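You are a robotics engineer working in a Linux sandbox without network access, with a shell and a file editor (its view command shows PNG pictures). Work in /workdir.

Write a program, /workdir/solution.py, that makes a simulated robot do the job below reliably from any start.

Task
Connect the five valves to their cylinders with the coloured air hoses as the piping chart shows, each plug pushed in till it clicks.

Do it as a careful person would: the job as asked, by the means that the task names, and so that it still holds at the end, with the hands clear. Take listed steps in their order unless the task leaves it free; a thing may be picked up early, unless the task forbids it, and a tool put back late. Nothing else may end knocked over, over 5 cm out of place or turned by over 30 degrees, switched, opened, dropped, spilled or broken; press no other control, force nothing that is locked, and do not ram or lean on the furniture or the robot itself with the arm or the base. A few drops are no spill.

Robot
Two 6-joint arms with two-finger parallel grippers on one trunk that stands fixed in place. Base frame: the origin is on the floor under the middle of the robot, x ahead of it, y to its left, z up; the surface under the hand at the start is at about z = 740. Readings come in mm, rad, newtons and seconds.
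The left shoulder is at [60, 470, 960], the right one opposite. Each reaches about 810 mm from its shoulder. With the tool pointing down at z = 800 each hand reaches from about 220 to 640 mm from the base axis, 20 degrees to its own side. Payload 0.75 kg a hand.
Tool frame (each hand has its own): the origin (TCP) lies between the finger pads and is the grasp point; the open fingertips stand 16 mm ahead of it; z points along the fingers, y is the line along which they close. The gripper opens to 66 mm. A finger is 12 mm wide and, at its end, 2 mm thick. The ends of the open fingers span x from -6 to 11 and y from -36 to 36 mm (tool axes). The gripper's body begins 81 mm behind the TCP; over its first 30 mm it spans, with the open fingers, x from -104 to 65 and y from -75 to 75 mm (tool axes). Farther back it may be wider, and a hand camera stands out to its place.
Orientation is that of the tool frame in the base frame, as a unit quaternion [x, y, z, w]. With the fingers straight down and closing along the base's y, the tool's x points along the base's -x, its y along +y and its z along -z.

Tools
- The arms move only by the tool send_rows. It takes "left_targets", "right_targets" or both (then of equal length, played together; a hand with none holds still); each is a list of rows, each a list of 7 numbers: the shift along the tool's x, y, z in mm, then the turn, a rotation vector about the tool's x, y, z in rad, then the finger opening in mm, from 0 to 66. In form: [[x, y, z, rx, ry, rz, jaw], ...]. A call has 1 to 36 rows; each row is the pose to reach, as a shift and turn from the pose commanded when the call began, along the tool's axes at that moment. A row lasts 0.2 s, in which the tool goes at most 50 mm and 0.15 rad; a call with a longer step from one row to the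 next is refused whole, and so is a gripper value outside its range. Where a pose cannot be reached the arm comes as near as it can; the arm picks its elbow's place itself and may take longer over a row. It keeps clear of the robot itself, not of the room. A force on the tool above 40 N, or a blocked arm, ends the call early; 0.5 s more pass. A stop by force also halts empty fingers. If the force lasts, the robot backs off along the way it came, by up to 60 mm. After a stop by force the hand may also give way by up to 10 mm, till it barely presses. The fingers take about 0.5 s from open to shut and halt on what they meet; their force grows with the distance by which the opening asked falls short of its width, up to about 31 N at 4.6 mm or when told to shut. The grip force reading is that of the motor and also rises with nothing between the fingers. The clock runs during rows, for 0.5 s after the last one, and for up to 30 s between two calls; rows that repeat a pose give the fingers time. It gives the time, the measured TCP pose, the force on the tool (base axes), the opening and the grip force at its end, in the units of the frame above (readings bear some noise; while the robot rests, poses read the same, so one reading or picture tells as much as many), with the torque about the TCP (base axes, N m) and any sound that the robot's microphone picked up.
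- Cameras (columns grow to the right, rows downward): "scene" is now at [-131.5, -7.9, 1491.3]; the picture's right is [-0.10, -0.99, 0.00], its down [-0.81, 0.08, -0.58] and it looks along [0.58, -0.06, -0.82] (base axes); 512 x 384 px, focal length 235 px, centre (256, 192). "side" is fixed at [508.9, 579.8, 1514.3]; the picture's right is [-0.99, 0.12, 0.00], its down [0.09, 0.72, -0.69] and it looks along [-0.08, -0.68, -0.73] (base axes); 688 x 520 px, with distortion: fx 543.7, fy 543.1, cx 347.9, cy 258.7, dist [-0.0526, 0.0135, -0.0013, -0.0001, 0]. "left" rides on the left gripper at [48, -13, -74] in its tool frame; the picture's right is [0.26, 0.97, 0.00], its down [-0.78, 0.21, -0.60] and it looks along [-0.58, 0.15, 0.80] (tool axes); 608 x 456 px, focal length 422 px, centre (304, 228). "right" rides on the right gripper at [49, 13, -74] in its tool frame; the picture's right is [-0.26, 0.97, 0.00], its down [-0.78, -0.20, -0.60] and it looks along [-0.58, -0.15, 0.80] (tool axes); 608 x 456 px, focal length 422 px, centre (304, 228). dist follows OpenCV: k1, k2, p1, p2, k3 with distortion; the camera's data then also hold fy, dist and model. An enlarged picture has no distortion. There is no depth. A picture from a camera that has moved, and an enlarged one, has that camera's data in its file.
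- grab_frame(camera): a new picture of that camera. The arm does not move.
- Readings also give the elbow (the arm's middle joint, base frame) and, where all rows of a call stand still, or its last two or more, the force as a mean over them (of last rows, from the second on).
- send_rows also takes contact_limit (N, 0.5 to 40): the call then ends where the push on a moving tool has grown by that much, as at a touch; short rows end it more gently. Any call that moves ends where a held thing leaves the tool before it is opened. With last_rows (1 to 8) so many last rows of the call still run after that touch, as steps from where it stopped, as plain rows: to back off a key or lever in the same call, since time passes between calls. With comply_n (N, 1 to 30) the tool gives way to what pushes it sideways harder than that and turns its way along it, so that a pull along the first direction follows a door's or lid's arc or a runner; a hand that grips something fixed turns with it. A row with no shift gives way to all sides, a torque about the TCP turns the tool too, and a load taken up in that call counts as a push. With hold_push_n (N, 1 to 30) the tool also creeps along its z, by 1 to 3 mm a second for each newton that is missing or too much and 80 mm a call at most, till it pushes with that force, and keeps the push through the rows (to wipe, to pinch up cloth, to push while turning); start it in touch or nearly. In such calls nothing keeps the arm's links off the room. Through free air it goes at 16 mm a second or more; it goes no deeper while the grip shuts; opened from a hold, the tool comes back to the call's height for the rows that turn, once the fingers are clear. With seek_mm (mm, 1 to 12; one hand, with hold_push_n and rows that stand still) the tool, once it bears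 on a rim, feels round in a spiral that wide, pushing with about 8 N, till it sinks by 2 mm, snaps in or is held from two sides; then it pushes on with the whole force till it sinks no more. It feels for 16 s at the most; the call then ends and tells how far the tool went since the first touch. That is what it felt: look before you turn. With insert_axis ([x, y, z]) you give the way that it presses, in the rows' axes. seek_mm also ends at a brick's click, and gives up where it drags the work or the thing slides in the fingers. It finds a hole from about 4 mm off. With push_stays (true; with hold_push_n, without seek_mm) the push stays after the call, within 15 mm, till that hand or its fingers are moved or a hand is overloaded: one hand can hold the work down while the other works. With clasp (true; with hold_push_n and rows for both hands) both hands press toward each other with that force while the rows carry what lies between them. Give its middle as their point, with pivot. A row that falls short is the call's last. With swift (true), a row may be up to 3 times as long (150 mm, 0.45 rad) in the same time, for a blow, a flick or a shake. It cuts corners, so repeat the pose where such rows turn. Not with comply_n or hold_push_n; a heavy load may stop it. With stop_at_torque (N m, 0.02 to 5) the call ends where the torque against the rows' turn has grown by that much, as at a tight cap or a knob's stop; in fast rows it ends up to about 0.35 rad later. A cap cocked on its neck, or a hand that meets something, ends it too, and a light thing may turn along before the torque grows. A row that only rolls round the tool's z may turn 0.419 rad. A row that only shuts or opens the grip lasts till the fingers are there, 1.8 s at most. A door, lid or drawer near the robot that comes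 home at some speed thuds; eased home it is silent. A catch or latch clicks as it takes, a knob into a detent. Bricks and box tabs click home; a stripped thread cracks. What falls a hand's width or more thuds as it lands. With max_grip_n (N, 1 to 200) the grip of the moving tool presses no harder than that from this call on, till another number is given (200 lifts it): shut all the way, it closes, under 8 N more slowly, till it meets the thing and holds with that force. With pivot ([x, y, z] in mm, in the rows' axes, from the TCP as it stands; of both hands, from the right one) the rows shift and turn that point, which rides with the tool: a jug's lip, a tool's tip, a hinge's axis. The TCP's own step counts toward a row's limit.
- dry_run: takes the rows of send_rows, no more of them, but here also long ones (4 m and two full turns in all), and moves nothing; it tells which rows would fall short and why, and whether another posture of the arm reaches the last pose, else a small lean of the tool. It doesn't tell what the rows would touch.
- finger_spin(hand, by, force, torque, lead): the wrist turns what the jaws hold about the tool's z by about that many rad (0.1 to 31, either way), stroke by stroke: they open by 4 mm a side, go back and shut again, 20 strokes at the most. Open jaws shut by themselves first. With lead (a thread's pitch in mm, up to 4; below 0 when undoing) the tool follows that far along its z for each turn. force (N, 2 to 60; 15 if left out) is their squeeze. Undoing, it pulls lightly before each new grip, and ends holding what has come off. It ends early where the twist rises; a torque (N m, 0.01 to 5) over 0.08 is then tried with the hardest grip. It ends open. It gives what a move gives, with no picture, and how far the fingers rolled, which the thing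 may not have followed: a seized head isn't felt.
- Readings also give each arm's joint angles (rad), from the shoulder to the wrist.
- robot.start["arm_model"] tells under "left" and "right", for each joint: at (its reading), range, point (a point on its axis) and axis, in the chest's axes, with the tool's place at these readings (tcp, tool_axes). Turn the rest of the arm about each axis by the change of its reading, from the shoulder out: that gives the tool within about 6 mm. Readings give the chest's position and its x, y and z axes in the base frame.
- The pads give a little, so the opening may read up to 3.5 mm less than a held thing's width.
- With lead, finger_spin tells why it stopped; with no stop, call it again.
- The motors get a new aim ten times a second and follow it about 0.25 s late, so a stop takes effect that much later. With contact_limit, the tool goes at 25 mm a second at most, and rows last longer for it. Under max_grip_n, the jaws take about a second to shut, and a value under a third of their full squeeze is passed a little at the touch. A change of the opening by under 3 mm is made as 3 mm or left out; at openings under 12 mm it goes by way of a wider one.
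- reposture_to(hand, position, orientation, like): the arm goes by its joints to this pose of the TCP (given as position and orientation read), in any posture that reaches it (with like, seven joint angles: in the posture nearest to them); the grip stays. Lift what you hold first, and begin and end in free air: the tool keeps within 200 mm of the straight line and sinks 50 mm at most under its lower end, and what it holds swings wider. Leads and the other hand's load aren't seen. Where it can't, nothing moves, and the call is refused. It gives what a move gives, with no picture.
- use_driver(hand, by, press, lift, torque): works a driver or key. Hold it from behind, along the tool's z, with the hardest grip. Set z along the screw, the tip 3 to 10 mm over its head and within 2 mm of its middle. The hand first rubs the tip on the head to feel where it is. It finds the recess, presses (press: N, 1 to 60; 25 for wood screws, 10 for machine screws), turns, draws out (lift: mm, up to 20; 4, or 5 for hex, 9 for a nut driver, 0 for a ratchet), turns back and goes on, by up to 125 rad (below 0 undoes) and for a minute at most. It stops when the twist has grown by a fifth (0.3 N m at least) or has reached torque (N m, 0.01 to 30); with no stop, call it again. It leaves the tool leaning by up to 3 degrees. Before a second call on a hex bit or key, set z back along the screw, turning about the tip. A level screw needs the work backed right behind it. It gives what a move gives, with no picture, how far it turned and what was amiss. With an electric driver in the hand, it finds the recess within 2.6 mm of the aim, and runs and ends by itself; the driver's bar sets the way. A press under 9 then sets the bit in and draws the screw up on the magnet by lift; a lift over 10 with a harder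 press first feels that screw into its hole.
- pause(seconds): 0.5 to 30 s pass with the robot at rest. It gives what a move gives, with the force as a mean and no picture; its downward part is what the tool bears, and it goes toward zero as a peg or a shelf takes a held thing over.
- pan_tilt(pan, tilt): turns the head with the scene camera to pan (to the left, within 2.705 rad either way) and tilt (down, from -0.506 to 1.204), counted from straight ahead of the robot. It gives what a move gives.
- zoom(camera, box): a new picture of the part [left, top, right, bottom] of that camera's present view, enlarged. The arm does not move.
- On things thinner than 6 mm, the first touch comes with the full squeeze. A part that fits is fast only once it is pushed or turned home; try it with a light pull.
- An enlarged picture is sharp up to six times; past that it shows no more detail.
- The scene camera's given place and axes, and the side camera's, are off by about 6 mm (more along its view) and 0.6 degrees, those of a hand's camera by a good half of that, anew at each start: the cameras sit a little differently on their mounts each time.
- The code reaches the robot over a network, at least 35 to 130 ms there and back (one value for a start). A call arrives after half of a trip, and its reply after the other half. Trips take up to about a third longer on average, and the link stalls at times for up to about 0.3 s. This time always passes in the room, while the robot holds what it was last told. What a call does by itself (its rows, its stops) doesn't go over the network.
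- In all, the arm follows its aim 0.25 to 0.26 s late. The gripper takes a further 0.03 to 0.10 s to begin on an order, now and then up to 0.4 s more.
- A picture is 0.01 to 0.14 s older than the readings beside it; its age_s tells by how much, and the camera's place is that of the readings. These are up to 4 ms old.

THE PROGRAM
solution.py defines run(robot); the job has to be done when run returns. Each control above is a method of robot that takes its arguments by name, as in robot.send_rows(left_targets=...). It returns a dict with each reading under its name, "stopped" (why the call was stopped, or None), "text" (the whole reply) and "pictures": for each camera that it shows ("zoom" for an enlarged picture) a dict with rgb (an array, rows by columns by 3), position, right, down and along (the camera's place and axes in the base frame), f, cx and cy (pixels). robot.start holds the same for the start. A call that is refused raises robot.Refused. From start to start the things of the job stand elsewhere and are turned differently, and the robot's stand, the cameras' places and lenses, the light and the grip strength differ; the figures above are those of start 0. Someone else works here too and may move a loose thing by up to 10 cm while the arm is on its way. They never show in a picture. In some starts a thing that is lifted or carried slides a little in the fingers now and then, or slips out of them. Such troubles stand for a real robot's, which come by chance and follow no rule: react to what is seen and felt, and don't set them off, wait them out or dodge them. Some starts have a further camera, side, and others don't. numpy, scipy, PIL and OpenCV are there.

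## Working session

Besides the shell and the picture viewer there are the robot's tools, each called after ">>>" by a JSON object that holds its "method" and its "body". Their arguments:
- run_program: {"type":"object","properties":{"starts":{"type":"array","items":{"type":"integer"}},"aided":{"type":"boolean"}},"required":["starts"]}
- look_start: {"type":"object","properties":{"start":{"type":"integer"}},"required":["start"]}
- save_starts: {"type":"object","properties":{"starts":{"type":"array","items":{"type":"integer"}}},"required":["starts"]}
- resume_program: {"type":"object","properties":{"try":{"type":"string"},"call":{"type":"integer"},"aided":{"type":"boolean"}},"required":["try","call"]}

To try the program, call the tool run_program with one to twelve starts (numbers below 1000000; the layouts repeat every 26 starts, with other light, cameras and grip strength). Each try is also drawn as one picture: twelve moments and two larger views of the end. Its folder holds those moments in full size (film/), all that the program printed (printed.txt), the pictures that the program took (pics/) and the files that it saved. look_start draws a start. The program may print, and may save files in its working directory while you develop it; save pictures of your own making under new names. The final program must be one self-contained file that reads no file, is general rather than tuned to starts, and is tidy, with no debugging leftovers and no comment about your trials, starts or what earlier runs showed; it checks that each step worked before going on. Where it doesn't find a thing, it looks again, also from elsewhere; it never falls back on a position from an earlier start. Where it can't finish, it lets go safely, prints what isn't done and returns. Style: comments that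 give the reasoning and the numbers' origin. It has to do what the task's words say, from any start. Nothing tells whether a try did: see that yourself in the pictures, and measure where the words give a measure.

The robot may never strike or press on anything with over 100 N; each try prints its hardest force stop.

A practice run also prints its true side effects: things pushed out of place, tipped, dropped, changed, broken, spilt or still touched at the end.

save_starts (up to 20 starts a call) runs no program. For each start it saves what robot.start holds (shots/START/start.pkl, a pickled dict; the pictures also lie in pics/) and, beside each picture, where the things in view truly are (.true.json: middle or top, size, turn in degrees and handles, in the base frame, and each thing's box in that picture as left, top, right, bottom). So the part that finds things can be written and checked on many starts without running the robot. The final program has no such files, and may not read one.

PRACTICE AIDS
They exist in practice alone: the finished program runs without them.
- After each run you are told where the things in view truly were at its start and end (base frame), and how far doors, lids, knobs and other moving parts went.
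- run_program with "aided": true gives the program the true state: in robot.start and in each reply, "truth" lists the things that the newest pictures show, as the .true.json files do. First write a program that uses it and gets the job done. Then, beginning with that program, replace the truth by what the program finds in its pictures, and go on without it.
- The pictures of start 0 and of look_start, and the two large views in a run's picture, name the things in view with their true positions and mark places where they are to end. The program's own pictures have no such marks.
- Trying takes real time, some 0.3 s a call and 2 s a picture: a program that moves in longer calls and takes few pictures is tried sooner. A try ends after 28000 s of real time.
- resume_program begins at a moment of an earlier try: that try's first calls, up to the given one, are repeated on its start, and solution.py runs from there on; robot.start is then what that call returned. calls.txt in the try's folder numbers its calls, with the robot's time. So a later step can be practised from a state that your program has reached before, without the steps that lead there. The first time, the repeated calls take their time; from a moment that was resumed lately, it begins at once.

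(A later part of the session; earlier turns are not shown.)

>>> {"method": "run_program", "body": {"starts": [0,2,3,4,5,6,7,8,9,10,11,12]}}

```text
start 0: the program ran to its end; ended at 760 s after 563 calls; force stops 1, the hardest at 40 N; side effects: none; picture: runs/022_start0/film.png
truly, at the start (base frame, mm): red air hose middle [429.0, -146.0, 745.0]; red hose plug middle [398.0, 78.0, 748.0], turned -173.0 degrees; red hose plug middle [460.0, -370.0, 748.0], turned -173.0 degrees; blue air hose middle [310.0, 13.0, 745.0]; blue hose plug middle [325.0, 239.0, 748.0], turned -5.0 degrees; blue hose plug middle [298.0, -213.0, 748.0], turned 176.0 degrees; yellow air hose middle [503.0, -91.0, 745.0]; yellow hose plug middle [508.0, 136.0, 748.0], turned 179.0 degrees; yellow hose plug middle [498.0, -317.0, 748.0], turned 178.0 degrees; black air hose middle [366.0, -151.0, 745.0]; black hose plug middle [327.0, 72.0, 748.0], turned -173.0 degrees; black hose plug middle [408.0, -373.0, 748.0], turned -171.0 degrees; green air hose middle [472.0, -29.0, 745.0]; green hose plug middle [460.0, 197.0, 748.0], turned -178.0 degrees; green hose plug middle [482.0, -255.0, 748.0], turned -178.0 degrees
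truly, at the end (base frame, mm): red air hose middle [417.0, 136.0, 763.0]; red hose plug middle [531.0, 205.0, 780.0], turned -89.0 degrees; red hose plug middle [531.0, 54.0, 780.0], turned -90.0 degrees; blue air hose middle [420.0, -90.0, 768.0]; blue hose plug middle [531.0, 12.0, 780.0], turned -81.0 degrees; blue hose plug middle [531.0, -195.0, 780.0], turned -91.0 degrees; yellow air hose middle [425.0, 31.0, 762.0]; yellow hose plug middle [531.0, 135.0, 780.0], turned -84.0 degrees; yellow hose plug middle [531.0, -31.0, 779.0], turned -94.0 degrees; black air hose middle [428.0, -194.0, 767.0]; black hose plug middle [531.0, -72.0, 780.0], turned -90.0 degrees; black hose plug middle [531.0, -325.0, 780.0], turned -91.0 degrees; green air hose middle [437.0, -137.0, 764.0]; green hose plug middle [530.0, -113.0, 780.0], turned -92.0 degrees; green hose plug middle [530.0, -259.0, 780.0], turned -94.0 degrees; red tape gun middle [459.0, 427.0, 769.0], turned 5.0 degrees
seated 10 steps 14 cpu 78 real 1056

start 2: the program ran to its end; ended at 661 s after 485 calls; force stops 0; side effects: none; picture: runs/022_start2/film.png
truly, at the start (base frame, mm): red air hose middle [424.0, 34.0, 746.0]; red hose plug middle [473.0, 255.0, 748.0], turned 174.0 degrees; red hose plug middle [372.0, -186.0, 747.0], turned -16.0 degrees; blue air hose middle [306.0, -5.0, 745.0]; blue hose plug middle [314.0, 221.0, 748.0], turned -2.0 degrees; blue hose plug middle [298.0, -231.0, 748.0], turned 178.0 degrees; yellow air hose middle [473.0, -128.0, 745.0]; yellow hose plug middle [473.0, 98.0, 748.0], turned 180.0 degrees; yellow hose plug middle [475.0, -355.0, 748.0], turned 180.0 degrees; black air hose middle [336.0, -93.0, 745.0]; black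 hose plug middle [349.0, 133.0, 748.0], turned 176.0 degrees; black hose plug middle [323.0, -319.0, 748.0], turned 176.0 degrees; green air hose middle [413.0, -23.0, 746.0]; green hose plug middle [352.0, 195.0, 747.0], turned -158.0 degrees; green hose plug middle [448.0, -246.0, 747.0], turned 4.0 degrees
truly, at the end (base frame, mm): red air hose middle [428.0, 90.0, 769.0]; red hose plug middle [530.0, 205.0, 780.0], turned 92.0 degrees; red hose plug middle [531.0, 54.0, 780.0], turned 91.0 degrees; blue air hose middle [420.0, -92.0, 767.0]; blue hose plug middle [531.0, 12.0, 780.0], turned -49.0 degrees; blue hose plug middle [531.0, -195.0, 780.0], turned 109.0 degrees; yellow air hose middle [420.0, 40.0, 761.0]; yellow hose plug middle [531.0, 135.0, 780.0], turned -74.0 degrees; yellow hose plug middle [531.0, -30.0, 780.0], turned 92.0 degrees; black air hose middle [428.0, -196.0, 768.0]; black hose plug middle [531.0, -72.0, 780.0], turned -88.0 degrees; black hose plug middle [531.0, -325.0, 780.0], turned -92.0 degrees; green air hose middle [416.0, -181.0, 761.0]; green hose plug middle [531.0, -114.0, 780.0], turned -88.0 degrees; green hose plug middle [531.0, -260.0, 780.0], turned -92.0 degrees; red tape gun middle [459.0, 427.0, 769.0], turned 5.0 degrees
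seated 10 steps 11 cpu 55 real 912

start 3: the program ran to its end; ended at 1029 s after 835 calls; force stops 8, the hardest at 42 N; side effects: none; picture: runs/022_start3/film.png
truly, at the start (base frame, mm): red air hose middle [419.0, -26.0, 745.0]; red hose plug middle [423.0, 201.0, 748.0], turned 177.0 degrees; red hose plug middle [415.0, -252.0, 748.0], turned -57.0 degrees; blue air hose middle [322.0, -205.0, 745.0]; blue hose plug middle [304.0, 21.0, 748.0], turned 5.0 degrees; blue hose plug middle [341.0, -431.0, 748.0], turned -176.0 degrees; yellow air hose middle [493.0, 5.0, 745.0]; yellow hose plug middle [507.0, 231.0, 748.0], turned 174.0 degrees; yellow hose plug middle [481.0, -222.0, 748.0], turned 176.0 degrees; black air hose middle [394.0, -125.0, 746.0]; black hose plug middle [343.0, 95.0, 747.0], turned -166.0 degrees; black hose plug middle [449.0, -345.0, 748.0], turned 7.0 degrees; green air hose middle [464.0, -158.0, 750.0]; green hose plug middle [544.0, 45.0, 793.0], turned 29.0 degrees; green hose plug middle [400.0, -374.0, 747.0], turned 167.0 degrees
truly, at the end (base frame, mm): red air hose middle [418.0, 80.0, 768.0]; red hose plug middle [531.0, 155.0, 780.0], turned -87.0 degrees; red hose plug middle [531.0, 4.0, 780.0], turned -90.0 degrees; blue air hose middle [421.0, -141.0, 765.0]; blue hose plug middle [531.0, -38.0, 780.0], turned -88.0 degrees; blue hose plug middle [531.0, -245.0, 780.0], turned -90.0 degrees; yellow air hose middle [430.0, -23.0, 761.0]; yellow hose plug middle [531.0, 85.0, 780.0], turned 90.0 degrees; yellow hose plug middle [531.0, -80.0, 780.0], turned -93.0 degrees; black air hose middle [428.0, -252.0, 765.0]; black hose plug middle [531.0, -122.0, 780.0], turned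 -90.0 degrees; black hose plug middle [531.0, -375.0, 780.0], turned -90.0 degrees; green air hose middle [418.0, -226.0, 761.0]; green hose plug middle [531.0, -164.0, 780.0], turned 87.0 degrees; green hose plug middle [531.0, -310.0, 780.0], turned 92.0 degrees; red tape gun middle [459.0, 378.0, 769.0], turned 5.0 degrees
seated 10 steps 16 cpu 92 real 1715

start 4: the program ran to its end; ended at 748 s after 578 calls; force stops 0; side effects: none; picture: runs/022_start4/film.png
truly, at the start (base frame, mm): red air hose middle [431.0, -139.0, 745.0]; red hose plug middle [451.0, 86.0, 748.0], turned 2.0 degrees; red hose plug middle [404.0, -363.0, 748.0], turned -10.0 degrees; blue air hose middle [261.0, -84.0, 745.0]; blue hose plug middle [258.0, 143.0, 748.0], turned 1.0 degrees; blue hose plug middle [263.0, -310.0, 748.0], turned -180.0 degrees; yellow air hose middle [388.0, -5.0, 745.0]; yellow hose plug middle [376.0, 221.0, 748.0], turned -175.0 degrees; yellow hose plug middle [377.0, -231.0, 748.0], turned 168.0 degrees; black air hose middle [302.0, -82.0, 745.0]; black hose plug middle [300.0, 144.0, 748.0], turned -180.0 degrees; black hose plug middle [304.0, -309.0, 748.0], turned -180.0 degrees; green air hose middle [357.0, -84.0, 745.0]; green hose plug middle [347.0, 143.0, 748.0], turned -178.0 degrees; green hose plug middle [366.0, -310.0, 748.0], turned -178.0 degrees; red tape gun middle [409.0, 427.0, 769.0], turned 5.0 degrees
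truly, at the end (base frame, mm): red air hose middle [366.0, 133.0, 764.0]; red hose plug middle [481.0, 205.0, 780.0], turned -90.0 degrees; red hose plug middle [481.0, 54.0, 780.0], turned -87.0 degrees; blue air hose middle [370.0, -90.0, 768.0]; blue hose plug middle [481.0, 12.0, 780.0], turned -85.0 degrees; blue hose plug middle [481.0, -195.0, 780.0], turned 89.0 degrees; yellow air hose middle [386.0, 7.0, 766.0]; yellow hose plug middle [481.0, 134.0, 780.0], turned 91.0 degrees; yellow hose plug middle [481.0, -31.0, 780.0], turned 94.0 degrees; black air hose middle [378.0, -196.0, 767.0]; black hose plug middle [481.0, -72.0, 780.0], turned 87.0 degrees; black hose plug middle [481.0, -325.0, 780.0], turned 90.0 degrees; green air hose middle [373.0, -164.0, 761.0]; green hose plug middle [481.0, -113.0, 780.0], turned -92.0 degrees; green hose plug middle [481.0, -260.0, 780.0], turned -91.0 degrees; red tape gun middle [409.0, 427.0, 769.0], turned 5.0 degrees
seated 10 steps 13 cpu 64 real 1062

start 5: the program ran to its end; ended at 2068 s after 1533 calls; force stops 17, the hardest at 58 N; side effects: none; picture: runs/022_start5/film.png
truly, at the start (base frame, mm): red air hose middle [425.0, -186.0, 745.0]; red hose plug middle [427.0, 41.0, 748.0], turned 2.0 degrees; red hose plug middle [423.0, -412.0, 748.0], turned 179.0 degrees; blue air hose middle [341.0, -33.0, 745.0]; blue hose plug middle [352.0, 192.0, 747.0], turned 180.0 degrees; blue hose plug middle [285.0, -246.0, 748.0], turned -38.0 degrees; yellow air hose middle [462.0, -147.0, 745.0]; yellow hose plug middle [465.0, 80.0, 748.0], turned 179.0 degrees; yellow hose plug middle [459.0, -373.0, 748.0], turned 179.0 degrees; black air hose middle [345.0, -194.0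, 747.0]; black hose plug middle [504.0, -59.0, 747.0], turned 115.0 degrees; black hose plug middle [284.0, -400.0, 747.0], turned -1.0 degrees; green air hose middle [409.0, -91.0, 745.0]; green hose plug middle [419.0, 135.0, 748.0], turned 177.0 degrees; green hose plug middle [400.0, -318.0, 748.0], turned 176.0 degrees
truly, at the end (base frame, mm): red air hose middle [400.0, -16.0, 754.0]; red hose plug middle [328.0, 143.0, 749.0], turned -12.0 degrees; red hose plug middle [530.0, 3.0, 780.0], turned -89.0 degrees; blue air hose middle [421.0, -145.0, 764.0]; blue hose plug middle [531.0, -245.0, 780.0], turned -89.0 degrees; blue hose plug middle [531.0, -38.0, 780.0], turned -91.0 degrees; yellow air hose middle [391.0, -30.0, 755.0]; yellow hose plug middle [347.0, 156.0, 748.0], turned -19.0 degrees; yellow hose plug middle [531.0, -80.0, 780.0], turned 142.0 degrees; black air hose middle [429.0, -245.0, 762.0]; black hose plug middle [531.0, -122.0, 780.0], turned 89.0 degrees; black hose plug middle [531.0, -375.0, 780.0], turned 92.0 degrees; green air hose middle [446.0, -188.0, 761.0]; green hose plug middle [531.0, -163.0, 780.0], turned 87.0 degrees; green hose plug middle [531.0, -309.0, 780.0], turned 89.0 degrees; red tape gun middle [459.0, 377.0, 769.0], turned 5.0 degrees
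seated 8 steps 60 cpu 194 real 2488

start 6: the program ran to its end; ended at 1416 s after 1077 calls; force stops 12, the hardest at 51 N; side effects: yellow hose a on the floor; yellow hose b is still touched; picture: runs/022_start6/film.png
truly, at the start (base frame, mm): red air hose middle [492.0, -10.0, 748.0]; red hose plug middle [453.0, 213.0, 747.0], turned 12.0 degrees; red hose plug middle [524.0, -232.0, 748.0], turned -162.0 degrees; blue air hose middle [300.0, -53.0, 745.0]; blue hose plug middle [318.0, 173.0, 748.0], turned -4.0 degrees; blue hose plug middle [283.0, -279.0, 748.0], turned 175.0 degrees; yellow air hose middle [436.0, -11.0, 746.0]; yellow hose plug middle [503.0, 202.0, 748.0], turned -36.0 degrees; yellow hose plug middle [424.0, -235.0, 747.0], turned -174.0 degrees; black air hose middle [333.0, -183.0, 745.0]; black hose plug middle [326.0, 43.0, 748.0], turned -179.0 degrees; black hose plug middle [340.0, -409.0, 748.0], turned -179.0 degrees; green air hose middle [503.0, -140.0, 745.0]; green hose plug middle [520.0, 83.0, 747.0], turned -10.0 degrees; green hose plug middle [482.0, -365.0, 747.0], turned 174.0 degrees
truly, at the end (base frame, mm): red air hose middle [499.0, -97.0, 777.0]; red hose plug middle [536.0, -18.0, 754.0], turned -12.0 degrees; red hose plug middle [531.0, 3.0, 780.0], turned -85.0 degrees; blue air hose middle [420.0, -145.0, 772.0]; blue hose plug middle [531.0, -38.0, 780.0], turned -90.0 degrees; blue hose plug middle [531.0, -245.0, 780.0], turned -91.0 degrees; yellow air hose middle [107.0, -264.0, 75.0]; yellow hose plug middle [183.0, -462.0, 7.0], turned 11.0 degrees; yellow hose plug middle [77.0, -60.0, 149.0], turned -174.0 degrees; black air hose middle [427.0, -247.0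, 768.0]; black hose plug middle [530.0, -123.0, 780.0], turned -88.0 degrees; black hose plug middle [531.0, -375.0, 780.0], turned -95.0 degrees; green air hose middle [458.0, -178.0, 768.0]; green hose plug middle [531.0, -164.0, 779.0], turned 35.0 degrees; green hose plug middle [530.0, -309.0, 780.0], turned -99.0 degrees; red tape gun middle [459.0, 377.0, 769.0], turned 5.0 degrees
Traceback (most recent call last):
  File "solution.py", line 1788, in run
    job.work()
    ~~~~~~~~^^
  File "solution.py", line 1651, in work
    raise Setback('no loose plug can be seen or reached')
<run_path>.Setback: no loose plug can be seen or reached

seated 7 steps 40 cpu 149 real 1710

start 7: the program ran to its end; ended at 717 s after 529 calls; force stops 0; side effects: none; picture: runs/022_start7/film.png
truly, at the start (base frame, mm): red air hose middle [505.0, -123.0, 746.0]; red hose plug middle [534.0, 99.0, 747.0], turned 168.0 degrees; red hose plug middle [510.0, -349.0, 747.0], turned 2.0 degrees; blue air hose middle [307.0, 45.0, 745.0]; blue hose plug middle [335.0, 270.0, 748.0], turned -7.0 degrees; blue hose plug middle [278.0, -179.0, 748.0], turned 172.0 degrees; yellow air hose middle [497.0, 44.0, 745.0]; yellow hose plug middle [496.0, 270.0, 748.0], turned 179.0 degrees; yellow hose plug middle [482.0, -180.0, 748.0], turned -60.0 degrees; black air hose middle [349.0, 65.0, 745.0]; black hose plug middle [373.0, 290.0, 748.0], turned 156.0 degrees; black hose plug middle [334.0, -161.0, 748.0], turned 175.0 degrees; green air hose middle [373.0, -55.0, 745.0]; green hose plug middle [380.0, 170.0, 748.0], turned 172.0 degrees; green hose plug middle [377.0, -282.0, 748.0], turned -179.0 degrees
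truly, at the end (base frame, mm): red air hose middle [427.0, 96.0, 763.0]; red hose plug middle [531.0, 205.0, 780.0], turned -89.0 degrees; red hose plug middle [531.0, 54.0, 780.0], turned -143.0 degrees; blue air hose middle [420.0, -90.0, 771.0]; blue hose plug middle [531.0, 12.0, 780.0], turned 88.0 degrees; blue hose plug middle [531.0, -195.0, 780.0], turned 91.0 degrees; yellow air hose middle [424.0, 75.0, 763.0]; yellow hose plug middle [531.0, 135.0, 780.0], turned 87.0 degrees; yellow hose plug middle [531.0, -30.0, 780.0], turned -95.0 degrees; black air hose middle [427.0, -196.0, 768.0]; black hose plug middle [531.0, -72.0, 780.0], turned -90.0 degrees; black hose plug middle [530.0, -325.0, 780.0], turned -92.0 degrees; green air hose middle [416.0, -182.0, 761.0]; green hose plug middle [531.0, -114.0, 780.0], turned -88.0 degrees; green hose plug middle [531.0, -260.0, 780.0], turned -92.0 degrees; red tape gun middle [459.0, 427.0, 769.0], turned 5.0 degrees
seated 10 steps 13 cpu 65 real 990

start 8: the program ran to its end; ended at 910 s after 683 calls; force stops 4, the hardest at 49 N; side effects: none; picture: runs/022_start8/film.png
truly, at the start (base frame, mm): red air hose middle [419.0, -170.0, 745.0]; red hose plug middle [373.0, 52.0, 748.0], turned -169.0 degrees; red hose plug middle [465.0, -392.0, 748.0], turned -169.0 degrees; blue air hose middle [255.0, -90.0, 745.0]; blue hose plug middle [256.0, 137.0, 748.0], turned 0.0 degrees; blue hose plug middle [254.0, -316.0, 748.0], turned 179.0 degrees; yellow air hose middle [464.0, -43.0, 745.0]; yellow hose plug middle [465.0, 184.0, 748.0], turned 179.0 degrees; yellow hose plug middle [463.0, -269.0, 748.0], turned 179.0 degrees; black air hose middle [346.0, -178.0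, 747.0]; black hose plug middle [280.0, 39.0, 747.0], turned 15.0 degrees; black hose plug middle [408.0, -396.0, 747.0], turned -164.0 degrees; green air hose middle [356.0, -94.0, 745.0]; green hose plug middle [324.0, 127.0, 748.0], turned -161.0 degrees; green hose plug middle [317.0, -312.0, 748.0], turned -20.0 degrees; red tape gun middle [408.0, 427.0, 769.0], turned 5.0 degrees
truly, at the end (base frame, mm): red air hose middle [384.0, 81.0, 770.0]; red hose plug middle [479.0, 205.0, 780.0], turned -88.0 degrees; red hose plug middle [480.0, 54.0, 780.0], turned -89.0 degrees; blue air hose middle [371.0, -90.0, 766.0]; blue hose plug middle [481.0, 12.0, 780.0], turned -90.0 degrees; blue hose plug middle [481.0, -195.0, 780.0], turned -90.0 degrees; yellow air hose middle [381.0, 23.0, 764.0]; yellow hose plug middle [481.0, 135.0, 780.0], turned 88.0 degrees; yellow hose plug middle [478.0, -30.0, 779.0], turned -97.0 degrees; black air hose middle [380.0, -201.0, 763.0]; black hose plug middle [481.0, -72.0, 780.0], turned 90.0 degrees; black hose plug middle [482.0, -325.0, 780.0], turned 90.0 degrees; green air hose middle [375.0, -180.0, 760.0]; green hose plug middle [481.0, -114.0, 780.0], turned -87.0 degrees; green hose plug middle [481.0, -260.0, 780.0], turned 92.0 degrees; red tape gun middle [408.0, 427.0, 769.0], turned 5.0 degrees
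seated 10 steps 21 cpu 86 real 1220

start 9: the program ran to its end; ended at 705 s after 499 calls; force stops 0; side effects: none; picture: runs/022_start9/film.png
truly, at the start (base frame, mm): red air hose middle [377.0, -9.0, 745.0]; red hose plug middle [350.0, 215.0, 747.0], turned -178.0 degrees; red hose plug middle [440.0, -226.0, 747.0], turned 19.0 degrees; blue air hose middle [283.0, -89.0, 745.0]; blue hose plug middle [276.0, 137.0, 748.0], turned 2.0 degrees; blue hose plug middle [291.0, -316.0, 748.0], turned -178.0 degrees; yellow air hose middle [508.0, -53.0, 745.0]; yellow hose plug middle [509.0, 173.0, 748.0], turned 179.0 degrees; yellow hose plug middle [507.0, -280.0, 748.0], turned 179.0 degrees; black air hose middle [388.0, 70.0, 746.0]; black hose plug middle [425.0, 292.0, 748.0], turned -10.0 degrees; black hose plug middle [324.0, -147.0, 747.0], turned 161.0 degrees; green air hose middle [426.0, -69.0, 745.0]; green hose plug middle [382.0, 149.0, 747.0], turned 18.0 degrees; green hose plug middle [398.0, -289.0, 747.0], turned 164.0 degrees; red tape gun middle [459.0, 427.0, 769.0], turned 5.0 degrees
truly, at the end (base frame, mm): red air hose middle [494.0, 140.0, 757.0]; red hose plug middle [531.0, 205.0, 780.0], turned 82.0 degrees; red hose plug middle [536.0, 91.0, 749.0], turned -2.0 degrees; blue air hose middle [420.0, -89.0, 770.0]; blue hose plug middle [531.0, 12.0, 780.0], turned 88.0 degrees; blue hose plug middle [531.0, -195.0, 780.0], turned 93.0 degrees; yellow air hose middle [419.0, 38.0, 763.0]; yellow hose plug middle [531.0, 135.0, 780.0], turned 89.0 degrees; yellow hose plug middle [530.0, -30.0, 779.0], turned 92.0 degrees; black air hose middle [457.0, -161.0, 799.0]; black hose plug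 middle [529.0, -72.0, 780.0], turned 93.0 degrees; black hose plug middle [530.0, -325.0, 780.0], turned 90.0 degrees; green air hose middle [426.0, -152.0, 766.0]; green hose plug middle [531.0, -114.0, 780.0], turned -89.0 degrees; green hose plug middle [531.0, -260.0, 780.0], turned -92.0 degrees; red tape gun middle [459.0, 427.0, 769.0], turned 5.0 degrees
truly, parts that move: brown carton back bottom flap turns from 90 (shut) to 0 (open) degrees: 0 at the start, 0 to 0 on the way, 0 at the end
Traceback (most recent call last):
  File "solution.py", line 1788, in run
    job.work()
    ~~~~~~~~^^
  File "solution.py", line 1651, in work
    raise Setback('no loose plug can be seen or reached')
<run_path>.Setback: no loose plug can be seen or reached

seated 9 steps 13 cpu 75 real 1052

start 10: the program ran to its end; ended at 1580 s after 1132 calls; force stops 3, the hardest at 40 N; side effects: none; picture: runs/022_start10/film.png
truly, at the start (base frame, mm): red air hose middle [425.0, -57.0, 745.0]; red hose plug middle [421.0, 169.0, 748.0], turned -180.0 degrees; red hose plug middle [430.0, -284.0, 748.0], turned -179.0 degrees; blue air hose middle [321.0, 34.0, 745.0]; blue hose plug middle [337.0, 260.0, 748.0], turned -4.0 degrees; blue hose plug middle [304.0, -192.0, 748.0], turned 175.0 degrees; yellow air hose middle [506.0, 61.0, 745.0]; yellow hose plug middle [507.0, 287.0, 748.0], turned 179.0 degrees; yellow hose plug middle [505.0, -166.0, 748.0], turned 179.0 degrees; black air hose middle [340.0, -190.0, 745.0]; black hose plug middle [342.0, 37.0, 748.0], turned 179.0 degrees; black hose plug middle [338.0, -416.0, 748.0], turned 179.0 degrees; green air hose middle [376.0, -101.0, 745.0]; green hose plug middle [366.0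, 125.0, 748.0], turned -178.0 degrees; green hose plug middle [385.0, -327.0, 748.0], turned -178.0 degrees
truly, at the end (base frame, mm): red air hose middle [416.0, 134.0, 764.0]; red hose plug middle [531.0, 205.0, 780.0], turned 88.0 degrees; red hose plug middle [531.0, 54.0, 780.0], turned 92.0 degrees; blue air hose middle [320.0, -163.0, 740.0]; blue hose plug middle [182.0, -123.0, 601.0], turned -11.0 degrees; blue hose plug middle [531.0, -195.0, 780.0], turned -91.0 degrees; yellow air hose middle [419.0, 59.0, 761.0]; yellow hose plug middle [531.0, 135.0, 780.0], turned 87.0 degrees; yellow hose plug middle [531.0, -30.0, 780.0], turned -100.0 degrees; black air hose middle [432.0, -193.0, 768.0]; black hose plug middle [531.0, -72.0, 780.0], turned -88.0 degrees; black hose plug middle [531.0, -325.0, 780.0], turned -92.0 degrees; green air hose middle [416.0, -180.0, 761.0]; green hose plug middle [531.0, -114.0, 780.0], turned -88.0 degrees; green hose plug middle [531.0, -260.0, 780.0], turned -92.0 degrees; red tape gun middle [458.0, 429.0, 769.0], turned 4.0 degrees
Traceback (most recent call last):
  File "solution.py", line 1788, in run
    job.work()
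    ~~~~~~~~^^
  File "solution.py", line 1651, in work
    raise Setback('no loose plug can be seen or reached')
<run_path>.Setback: no loose plug can be seen or reached

seated 9 steps 46 cpu 121 real 1709

start 11: the program ran to its end; ended at 1057 s after 808 calls; force stops 3, the hardest at 45 N; side effects: none; picture: runs/022_start11/film.png
truly, at the start (base frame, mm): red air hose middle [440.0, -194.0, 745.0]; red hose plug middle [415.0, 31.0, 748.0], turned 6.0 degrees; red hose plug middle [478.0, -417.0, 748.0], turned -168.0 degrees; blue air hose middle [295.0, -136.0, 745.0]; blue hose plug middle [301.0, 90.0, 748.0], turned -1.0 degrees; blue hose plug middle [289.0, -363.0, 748.0], turned 178.0 degrees; yellow air hose middle [471.0, -128.0, 746.0]; yellow hose plug middle [498.0, 97.0, 747.0], turned 175.0 degrees; yellow hose plug middle [429.0, -350.0, 748.0], turned -23.0 degrees; black air hose middle [325.0, -5.0, 745.0]; black hose plug middle [328.0, 221.0, 748.0], turned 179.0 degrees; black hose plug middle [323.0, -232.0, 748.0], turned 179.0 degrees; green air hose middle [387.0, -117.0, 745.0]; green hose plug middle [363.0, 108.0, 748.0], turned -177.0 degrees; green hose plug middle [408.0, -343.0, 748.0], turned -177.0 degrees
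truly, at the end (base frame, mm): red air hose middle [416.0, 132.0, 764.0]; red hose plug middle [531.0, 205.0, 780.0], turned -91.0 degrees; red hose plug middle [531.0, 54.0, 780.0], turned -90.0 degrees; blue air hose middle [420.0, -99.0, 773.0]; blue hose plug middle [531.0, 12.0, 780.0], turned -90.0 degrees; blue hose plug middle [531.0, -195.0, 780.0], turned -90.0 degrees; yellow air hose middle [418.0, 56.0, 761.0]; yellow hose plug middle [531.0, 135.0, 780.0], turned 87.0 degrees; yellow hose plug middle [531.0, -30.0, 780.0], turned 92.0 degrees; black air hose middle [428.0, -195.0, 766.0]; black hose plug middle [531.0, -72.0, 780.0], turned 88.0 degrees; black hose plug middle [531.0, -325.0, 780.0], turned 91.0 degrees; green air hose middle [417.0, -181.0, 760.0]; green hose plug middle [532.0, -114.0, 780.0], turned -89.0 degrees; green hose plug middle [531.0, -260.0, 780.0], turned 98.0 degrees; red tape gun middle [475.0, 408.0, 769.0], turned 18.0 degrees
seated 10 steps 18 cpu 80 real 1280

start 12: the program ran to its end; ended at 2663 s after 1992 calls; force stops 16, the hardest at 49 N; side effects: none; picture: runs/022_start12/film.png
truly, at the start (base frame, mm): red air hose middle [339.0, -38.0, 745.0]; red hose plug middle [300.0, 185.0, 748.0], turned -172.0 degrees; red hose plug middle [377.0, -262.0, 748.0], turned -172.0 degrees; blue air hose middle [246.0, -41.0, 745.0]; blue hose plug middle [230.0, 185.0, 748.0], turned 4.0 degrees; blue hose plug middle [262.0, -267.0, 748.0], turned -176.0 degrees; yellow air hose middle [389.0, -184.0, 745.0]; yellow hose plug middle [405.0, 42.0, 748.0], turned 176.0 degrees; yellow hose plug middle [374.0, -410.0, 748.0], turned 176.0 degrees; black air hose middle [338.0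, -220.0, 745.0]; black hose plug middle [341.0, 6.0, 748.0], turned -4.0 degrees; black hose plug middle [332.0, -446.0, 747.0], turned 179.0 degrees; green air hose middle [457.0, 36.0, 745.0]; green hose plug middle [475.0, 261.0, 748.0], turned 175.0 degrees; green hose plug middle [437.0, -190.0, 748.0], turned 175.0 degrees
truly, at the end (base frame, mm): red air hose middle [336.0, -14.0, 758.0]; red hose plug middle [242.0, 138.0, 747.0], turned 167.0 degrees; red hose plug middle [481.0, 3.0, 780.0], turned 95.0 degrees; blue air hose middle [270.0, -226.0, 742.0]; blue hose plug middle [129.0, -210.0, 598.0], turned 14.0 degrees; blue hose plug middle [481.0, -245.0, 780.0], turned -88.0 degrees; yellow air hose middle [325.0, -1.0, 757.0]; yellow hose plug middle [283.0, 188.0, 749.0], turned 170.0 degrees; yellow hose plug middle [481.0, -80.0, 779.0], turned 96.0 degrees; black air hose middle [407.0, -203.0, 771.0]; black hose plug middle [481.0, -121.0, 780.0], turned -113.0 degrees; black hose plug middle [479.0, -374.0, 780.0], turned -96.0 degrees; green air hose middle [392.0, -187.0, 774.0]; green hose plug middle [481.0, -163.0, 780.0], turned -90.0 degrees; green hose plug middle [481.0, -309.0, 780.0], turned -92.0 degrees; red tape gun middle [409.0, 377.0, 769.0], turned 5.0 degrees
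truly, parts that move: brown carton right wall turns from 90 (shut) to 0 (open) degrees: 2 at the start, 2 to 2 on the way, 2 at the end; brown carton back bottom flap turns from 90 (shut) to 0 (open) degrees: 0 at the start, 0 to 0 on the way, 0 at the end
seated 7 steps 60 cpu 217 real 3150
```

```bash
cd /workdir && wc -l src/*.py && cat build.sh && ls runs | tail -20
```

```text
  117 src/dev.py
  161 src/p1_geometry.py
  197 src/p2_vision.py
  238 src/p3_models.py
  210 src/p4_scene.py
  225 src/p5_hand.py
  180 src/p6_plan.py
  464 src/p7_job.py
 1792 total
#!/bin/bash
# ./build.sh [extra files]: program -> prog.py (importable), program + extras -> solution.py
cat src/p*.py > prog.py
if [ "$1" != "-" ]; then cat prog.py "$@" > solution.py; fi
015_start8
016_start3
017_start0
018_start0
019_start0
020_start0
021_start0
021_start1
022_start0
022_start10
022_start11
022_start12
022_start2
022_start3
022_start4
022_start5
022_start6
022_start7
022_start8
022_start9
```

```bash
cd /workdir && cat src/p7_job.py | head -420
```

```text
# ---------------------------------------------------------------- the job

BENCH_Z = 740.  # the height given for the work surface; the hands' cameras correct it
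MOST_PUSH = 20.
HEAD_TURNS = ((-.05, .85), (-.15, .7), (.1, .95), (-.3, .8), (.25, .8))  # pan and tilt

# A hand takes a hose at `handle`, which is its plug or (`bare`) the hose itself, and plugs it in,
# or else lays it down at `place`.
Step = collections.namedtuple('Step', 'cost colour port hand grip handle bare place')


class Job:
    def __init__(self, robot):
        self.robot = Link(robot)
        self.hands = [Hand(self.robot, side) for side in ('left', 'right')]
        self.head_turns = list(HEAD_TURNS)
        self.colours = self.survey = self.whole = self.camera = self.last_colour = None
        self.seated = set()
        self.tries = collections.Counter()  # per port
        self.stuck = collections.Counter()  # per port, the setbacks since its plug was last laid elsewhere

    # ---- getting to know the place

    @staticmethod
    def parking(hand):
        """High over the arm's own corner of the bench, out of the head camera's way (base frame)."""
        return frame(tool_turn(-hand.sign * 10 * DEG, 10 * DEG), (330, hand.sign * 430, 1000))

    def park(self, hand):
        hand.forget()
        try:
            travel(hand, hand.pose(hand.arm.angles(self.parking(hand))), self.survey, BENCH + 110)
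        except Setback:
            with contextlib.suppress(Setback):
                hand.step_to(shifted(hand.pose(), 90 * Z - 30 * X))
            hand.reposture(self.parking(hand))

    def bench_views(self):
        corners = list(itertools.product((190, 620), (-560, 440), (BENCH_Z,))) + [(560, 0, BENCH_Z + 150)]
        return zoom_tiles(self.robot, self.whole, np.array(corners))

    def look_round(self):
        """Finds the rack, and reads the chart if that is still to do, with the head turned anew for each try."""
        while self.head_turns:
            pan, tilt = self.head_turns.pop(0)
            self.robot.pan_tilt(pan=pan, tilt=tilt)
            self.whole = grab(self.robot, 'scene')
            views = self.bench_views()
            found = locate_rack(views, BENCH_Z)
            if found is None:
                continue
            rack, self.camera = found
            self.survey = Survey(views, self.camera)
            if self.colours:
                return True
            for hand in self.hands:
                hand.rack = rack
            column = self.whole.pixels(inverse(self.camera)[:3, 3])[0]
            for edges in sheets(self.whole, column)[:4]:
                self.colours = read_chart(zoom(self.robot, 'scene', edges))
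                if self.colours:
                    return True
        return False

    def calibrate(self, hand):
        """Learns the arm's errors from the rack, seen first from afar and then from the sides."""
        s, middle = hand.sign, 150 if hand.sign > 0 else -170
        stands = [(-220, 0, 220, 0, 15), (-200, 0, 130, 0, 28), (-150, 150, 90, -40, 30), (-190, -110, 80, 40, 36),
                  (-260, 60, 170, -15, 25), (-230, -60, 140, 15, 30), (-160, 0, 60, 0, 40)]
        views = [hand.look()]
        for x, y, z, yaw, lean in stands:
            T = frame(tool_turn(s * yaw * DEG, lean * DEG), (x, middle + s * y, z))
            if len(hand.sightings) == 4 or hand.room(T) < .05:
                continue
            try:
                travel(hand, T, self.survey, BENCH + 110)
            except Setback:
                continue
            view = hand.look()
            if hand.mount is None or len(views) < 4:
                views.append(view)
                if not hand.find_mount(views):
                    continue
            hand.hide_fingers(view)
            sighting = hand.sight_rack(view, middle, (80, 40, 24)[min(len(hand.sightings), 2)])
            if sighting:
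                hand.learn(sighting)
            hand.forget()
            view.hidden[:] = 0
        self.park(hand)
        return len(hand.sightings) >= 2

    # ---- taking a plug and laying it down

    @staticmethod
    def spot(hand, step, expected, doubt):
        """The handle's pose by the hand's camera, or None if it does not show where it is expected."""
        view, T = hand.look(), hand.to_camera()
        hand.hide_fingers(view)
        if step.bare:
            found = find_hose(view, step.colour, T @ expected)
            return None if found is None else inverse(T) @ found
        fit = fit_plug(view, step.colour, T @ level(expected), doubt)
        return inverse(T) @ fit.pose if fit.share > .55 else None

    def take(self, step):
        """Grips a plug or a hose that lies on the bench, and lifts it."""
        hand, grip, handle = step.hand, step.grip, step.handle
        hand.jaw = 40.
        travel(hand, grip.poses(handle)[0], self.survey, BENCH + 110)
        seen = self.spot(hand, step, handle, spread([7, 6, 3.5], [40, 3, 5]))
        hand.jaw = OPENING
        if seen is None:
            # Another hose may cross the line of sight; from higher up it does not.
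            hand.step_to(shifted(grip.poses(handle)[1], 45 * Z))
            seen = self.spot(hand, step, handle, spread([7, 6, 3.5], [40, 5, 7]))
        if seen is None:
            raise Setback('it is not where it was')
        for _ in range(3):
            handle = seen
            if grip.cost(hand, handle, self.survey, -4) is None:
                raise Setback('it lies awkwardly')
            hand.step_to(grip.poses(handle)[1])
            seen = self.spot(hand, step, handle, spread([3.5, 2.5, 2], [40, 2, 2.5]))
            if seen is None:
                break
            off = numbers(inverse(hand.pose()) @ grip.poses(seen)[1])
            if np.linalg.norm(off[:3]) < 7 and np.linalg.norm(off[3:]) < 5 * DEG:
                handle = seen
                break
        goal = grip.poses(handle)[2]
        hand.step_to(shifted(goal, 13 * Z))
        # The last 1.5 mm make sure that the fingertips are down at the bench.
        for above in (7, 2, -1.5):
            hand.glide(goal[:3, 3] + above * Z - hand.pose()[:3, 3])
        hand.set_jaw(0.)
        self.check_grip(step)
        hand.held = centred(inverse(hand.pose()) @ handle)
        hand.step_to(shifted(hand.pose(), 45 * Z))
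        self.check_grip(step)

    @staticmethod
    def check_grip(step):
        """The pads give by some 1.5 mm on the 15 mm sleeve and on the 6 mm hose."""
        if abs(step.hand.gap - (4.7 if step.bare else 13.7)) > 2.5:
            raise Setback('the fingers shut to %.0f mm' % step.hand.gap)

    def feel(self, hand, view, colour, search):
        """Sees how the plug lies in the fingers; it searches if told to, or if the plug seems to have slid."""
        hidden, view.hidden = view.hidden, np.zeros_like(view.hidden)
        hand.hide_fingers(view, (-hand.sign,), 2)
        # Against the rack the plug's outline is too unsure to tell its distance any better.
        ray = unit(inverse(hand.mount @ hand.held)[:3, 3])
        flat = np.eye(6) - .8 * np.outer(np.r_[ray, 0, 0, 0], np.r_[ray, 0, 0, 0])
        fit = fit_plug(view, colour, hand.mount @ hand.held, flat @ spread([.3, .15, .3], [1, .5, .25]) @ flat, False)
        if search or fit.share < hand.clarity - .15:
            other = fit_plug(view, colour, hand.mount @ centred(hand.held), spread([3.5, .4, 2.5], [40, 4, .7]))
            if other.share > fit.share + .1 or not hand.clarity:
                fit = other
        view.hidden = hidden
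        if fit.share < .4:
            raise Setback('the plug does not show in the fingers')
        hand.held, hand.clarity = inverse(hand.mount) @ fit.pose, hand.clarity or fit.share

    def lay_down(self, hand, grip, place):
        """Lays the held plug at a place on the bench."""
        T = grip.poses(place)[2]
        travel(hand, shifted(T, 30 * Z), self.survey, BENCH + 60, hand.held, .6)
        hand.step_to(shifted(T, 3 * Z))
        self.let_go(hand)

    def let_go(self, hand):
        hand.held = None
        hand.set_jaw(OPENING)
        hand.step_to(shifted(hand.pose(), 45 * Z - 10 * X))

    # ---- plugging it in

    def align(self, hand, colour, port, search=False, wide=0):
        """Places both the plug and the port by one picture."""
        view = hand.look()
        self.feel(hand, view, colour, search)
        hand.hide_fingers(view)
        view.hide(apply(hand.mount @ hand.held, PLUG_HULL), 3)
        for other in self.seated:
            view.hide(apply(hand.to_camera() @ seat(other), PLUG_HULL), 5)
        return hand.sight_rack(view, PORT_Y[port], wide)

    @staticmethod
    def tip(hand, port):
        return apply(hand.pose() @ hand.held, TIP * X) - PORT_Y[port] * Y

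    def approach(self, hand, colour, port, aim):
        """Brings the tip up to the port's face at the point `aim` (y, z), without a joint reversing."""
        for x in (-34, -25, -18, -12, -7.5, -4, -1.5, 1):
            tip = self.tip(hand, port)
            step = x - tip[0]
            if step > .7:
                hand.glide(np.r_[step, np.clip(.8 * (aim - tip[1:]), -.45 * step, .45 * step)])
            if x in (-18, -7.5):
                self.align(hand, colour, port)
            if x == -1.5:
                lead, touch = hand.aim - hand.q, self.tip(hand, port)[1:]
        return lead, touch

    def push(self, hand, port, roll, lead, patience):
        """Pushes along the port's axis, harder whenever the plug stalls, until it clicks.

        A tip that has not sunk in at `patience` newtons has missed the bore.
        """
        mouth, force, clicks = PORT_Y[port] * Y, 2., self.robot.clicks
        goal = self.tip(hand, port)
        for _ in range(20):
            before = self.tip(hand, port)
            # At its mouth the bore centres the tip, and from there the push keeps its line.
            goal = np.r_[before[0] + 1.2, (before if before[0] < 2.5 else goal)[1:]]
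            hand.press(offering(hand.held, mouth + goal, roll), lead, force * X, mouth)
            depth = self.tip(hand, port)[0]
            if self.robot.clicks > clicks:
                return
            if depth - before[0] < 1.2:
                if force >= MOST_PUSH or (force >= patience and depth < 2):
                    return
                force += 3

    def plug_in(self, hand, colour, port):
        mouth, misses, clicks = PORT_Y[port] * Y, [], self.robot.clicks
        hand.clarity = 0
        self.feel(hand, hand.look(), colour, True)
        way = port_roll(hand, hand.held, port)
        if way is None:
            raise Setback('the port is out of reach with this grip')
        roll = way[1]
        offer = lambda *point: offering(hand.held, mouth + point, roll)
        travel(hand, offer(-62, 0, 2), self.survey, BENCH + 75, hand.held, .6)
        sighting = self.align(hand, colour, port)
        if sighting is None:
            hand.step_to(offer(-70, 0, 20))
            sighting = self.align(hand, colour, port, wide=24)
        if sighting is None:
            raise Setback('the port does not show')
        for attempt in range(10):
            hand.step_to(offer(-45, 0, 0))
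            lead, touch = self.approach(hand, colour, port, next_try(misses))
            with contextlib.suppress(Setback):
                self.push(hand, port, roll, lead, 5 + 6 * (attempt % 3 == 2))
            hand.relax()
            if self.robot.clicks > clicks:
                break
            if self.tip(hand, port)[0] < 5.5:
                misses.append(touch)
            for back in (4, 10):
                hand.step_to(shifted(hand.pose(), -back * X))
            hand.step_to(offer(-62, 0, 2))
            self.align(hand, colour, port, True)
        else:
            raise Setback('the plug does not go in')
        self.seated.add(port)
        hand.held = None
        hand.set_jaw(OPENING - 3)
        T = hand.pose()
        hand.step_to(shifted(T, -14 * X + 14 * T[:3, :3] @ [-np.sin(LEAN), 0, -np.cos(LEAN)]))
        hand.step_to(shifted(T, -55 * X + 55 * Z))
        hand.learn(sighting)

    # ---- choosing what to do

    def ports(self, colour):
        return [port for port, c in enumerate(self.colours) if c == colour]

    def loose_ends(self, colour):
        """For each empty port of a hose: the port, its plug (None if that does not show), and the line from there."""
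        line, ports = self.survey.lines[colour], self.ports(colour)
        if len(line) < 12:
            return []
        # The ends are shared out so that the hose does not cross itself, unless one is seated already.
        taken = [port for port in ports if port in self.seated]
        nearness = [-np.linalg.norm(end - PORT_Y[taken[0]] * Y) * (1 if taken[0] == ports[0] else -1) if taken else end[1]
                    for end in line[[0, -1]]]
        lines = (line, line[::-1]) if nearness[0] > nearness[1] else (line[::-1], line)
        ends = []
        for port, line in zip(ports, lines):
            plugs = [plug for plug in self.survey.plugs[colour]
                     if taken or np.diff(np.linalg.norm(line[[0, -1]] - plug[:3, 3], axis=1)) > 0]
            ends += [(port, plugs[0] if plugs else None, line)] * (port not in taken)
        return ends

    def crowding(self, colour, plug):
        return self.survey.crowding(plug, set(COLOURS) - {colour})

    def direct(self, colour, port, plug, spare=0.):
        """The step that takes a plug straight to its port, or None."""
        steps = []
        for hand, cost in self.reachers[port]:
            grip = best_grip(PLUGGING_GRIPS, hand, plug, self.survey, spare)
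            if grip:
                steps.append(Step(cost + grip[0], colour, port, hand, grip[1], plug, False, None))
        return cheapest(steps)

    def moving(self, colour, port, handle, ahead=0.):
        """The step that lays a plug where it can be gripped for its port, or None.

        The handle is the plug itself, or a place on the hose with the plug so many mm ahead of it.
        """
        grips = [(grip.cost(hand, handle, self.survey), hand, grip) for hand in self.hands
                 for grip in (HOSE_GRIPS if ahead else MOVING_GRIPS)]
        grips = sorted((g for g in grips if g[0] is not None), key=lambda g: g[0])[:8]
        # From a seated plug the hose runs straight for some 85 mm before it bends.
        anchors = [(-90, PORT_Y[p], LYING) for p in self.ports(colour) if p in self.seated]
        reach = .88 * (HOSE_LENGTH - 85 - ahead)
        places = []
        for x, dy, turn in itertools.product(range(-115, -206, -30), range(-200, 201, 40), range(-150, 151, 25)):
            place = frame(spin(Z, heading(handle) + turn * DEG), (x, handle[1, 3] + dy, LYING))
            plug, way = place @ frame(p=.9 * ahead * X), np.linalg.norm(place[:3, 3] - handle[:3, 3])
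            if (grips and way > min(35 + 20 * self.tries[port], 100) and abs(heading(place)) < 115 * DEG
                    and self.survey.value(self.survey.foreign, plug[None, :3, 3]) > 50
                    and all(.45 * reach < np.linalg.norm(place[:3, 3] - anchor) < reach for anchor in anchors)):
                # A turn is dear, since the hose springs most of the way back.
                places.append((way / 4 + abs(turn) + 100 * self.crowding(colour, plug), place, plug))
        for cost, place, plug in sorted(places, key=lambda p: p[0])[:120]:
            onward = self.direct(colour, port, plug, 8)
            if onward and onward.cost < 40:
                for grip_cost, hand, grip in grips:
                    if grip.cost(hand, place, self.survey) is not None:
                        return Step(40 + cost / 2 + grip_cost, colour, port, hand, grip, handle, ahead > 0, place)
        return None

    def tugging(self, colour, port, line):
        """The step that frees a plug by its hose: from under others, off the rack or up over the bench's edge."""
        hidden = np.clip(HOSE_LENGTH - 5 * len(line), 0, 180)
        handles = []
        for i in range(10, min(len(line) - 20, 50), 3):
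            way = line[i - 3] - line[i + 3]
            handle = frame(spin(Z, np.arctan2(way[1], way[0])), line[i]) @ frame(p=-GRIP * X)
            # Near the rack a hose may hang in the air, where the head camera misplaces it.
            handles.append((5 * i + 300 * self.crowding(colour, handle) + 2 * max(0, line[i, 0] + 60), handle, 5 * i))
        handles = [h for h in sorted(handles, key=lambda h: h[0])
                   if any(best_grip(HOSE_GRIPS, hand, h[1], self.survey) for hand in self.hands)]
        skip = min(self.stuck[port] // 4, len(handles) // 2)  # another place for each round of setbacks
        for cost, handle, along in handles[skip:skip + 4]:
            step = self.moving(colour, port, handle, along + hidden)
            if step:
                return step._replace(cost=step.cost + 100)
        return None

    def step_for(self, colour, port, plug, line):
        """The plainest step for one end; setbacks lead on to the more roundabout ones."""
        crowding = 0 if plug is None else self.crowding(colour, plug)
        ways = [lambda: plug is not None and self.direct(colour, port, plug),
                lambda: plug is not None and self.moving(colour, port, plug),
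                lambda: self.tugging(colour, port, line)]
        first = (0, 2 if crowding > .5 else 0, 1, 2)[self.stuck[port] % 4]
        step = next(filter(None, (way() for way in ways[first:] + ways[:first])), None)
        return step and step._replace(cost=step.cost + 25 * (port in VALVES) + 100 * crowding + 30 * self.stuck[port])

    def next_step(self):
        """The hose to work on, and the cheapest way to get on with it.

        A hose that is begun is finished, unless a loose one covers its plug. Otherwise the one nearest
        the rack comes first, since the loops of connected hoses would trap it. Its outer port comes
        first, which pulls the other end toward the arm that needs it.
        """
        self.reachers = [[(hand, way[0]) for hand in self.hands
                          if (way := port_roll(hand, inverse(PLUGGING_GRIPS[0].tool), port))]
                         if port not in self.seated else [] for port in range(len(PORTS))]
        ends = {colour: ends for colour in COLOURS if (ends := self.loose_ends(colour))}

        def urgency(colour):
            begun = colour == self.last_colour or len(ends[colour]) == 1
            covered = min(self.survey.crowding(frame(p=line[0]) if plug is None else plug, set(ends) - {colour})
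                          for _, plug, line in ends[colour])
            tries = sum(self.tries[port] for port, _, _ in ends[colour])
            return -self.survey.lines[colour][:, 0].mean() - 300 * begun + 400 * covered ** 2 + 100 * max(0, tries - 3)

        for colour in sorted(ends, key=urgency):
            step = cheapest(self.step_for(colour, *end) for end in ends[colour])
            if step:
                return step
        return None

    # ---- doing it

    def recover(self, hand, grip):
        """After a setback: takes the force off, and lays down what the hand holds."""
        with contextlib.suppress(Setback):
            hand.relax()
            if hand.held is not None and hand.gap > 3:
                plug = hand.pose() @ hand.held
                hand.step_to(shifted(hand.pose(), -15 * X * (plug[0, 3] > -60)))
                for x, dy in itertools.product((-120, -170), (0, 60, -60, 120)):
                    place = frame(spin(Z, heading(plug)), (min(plug[0, 3], x), plug[1, 3] + hand.sign * dy, LYING))
                    if grip.cost(hand, place, self.survey) is not None:
                        return self.lay_down(hand, grip, place)
        with contextlib.suppress(Setback):
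            self.let_go(hand)

    def carry_out(self, step):
        self.last_colour = step.colour
        self.tries[step.port] += 1
        try:
            self.take(step)
            if step.place is None:
                self.plug_in(step.hand, step.colour, step.port)
            else:
                self.lay_down(step.hand, step.grip, step.place)
                self.stuck[step.port] = 0
        except (Setback, np.linalg.LinAlgError) as setback:
            print('Setback with the %s hose for %s: %s' % (step.colour, PORTS[step.port], setback))
            self.stuck[step.port] += 1
            self.recover(step.hand, step.grip)
        self.park(step.hand)

    def check_ports(self):
        """Looks at the bench afresh. A port counts as empty again if its plug lies on the bench instead."""
        self.survey = Survey(self.bench_views(), self.camera)
        for port, colour in enumerate(self.colours):
            loose = len(set(self.ports(colour)) - self.seated)
            if len(self.survey.plugs[colour]) > loose and not self.survey.shows_plug(port, colour):
```

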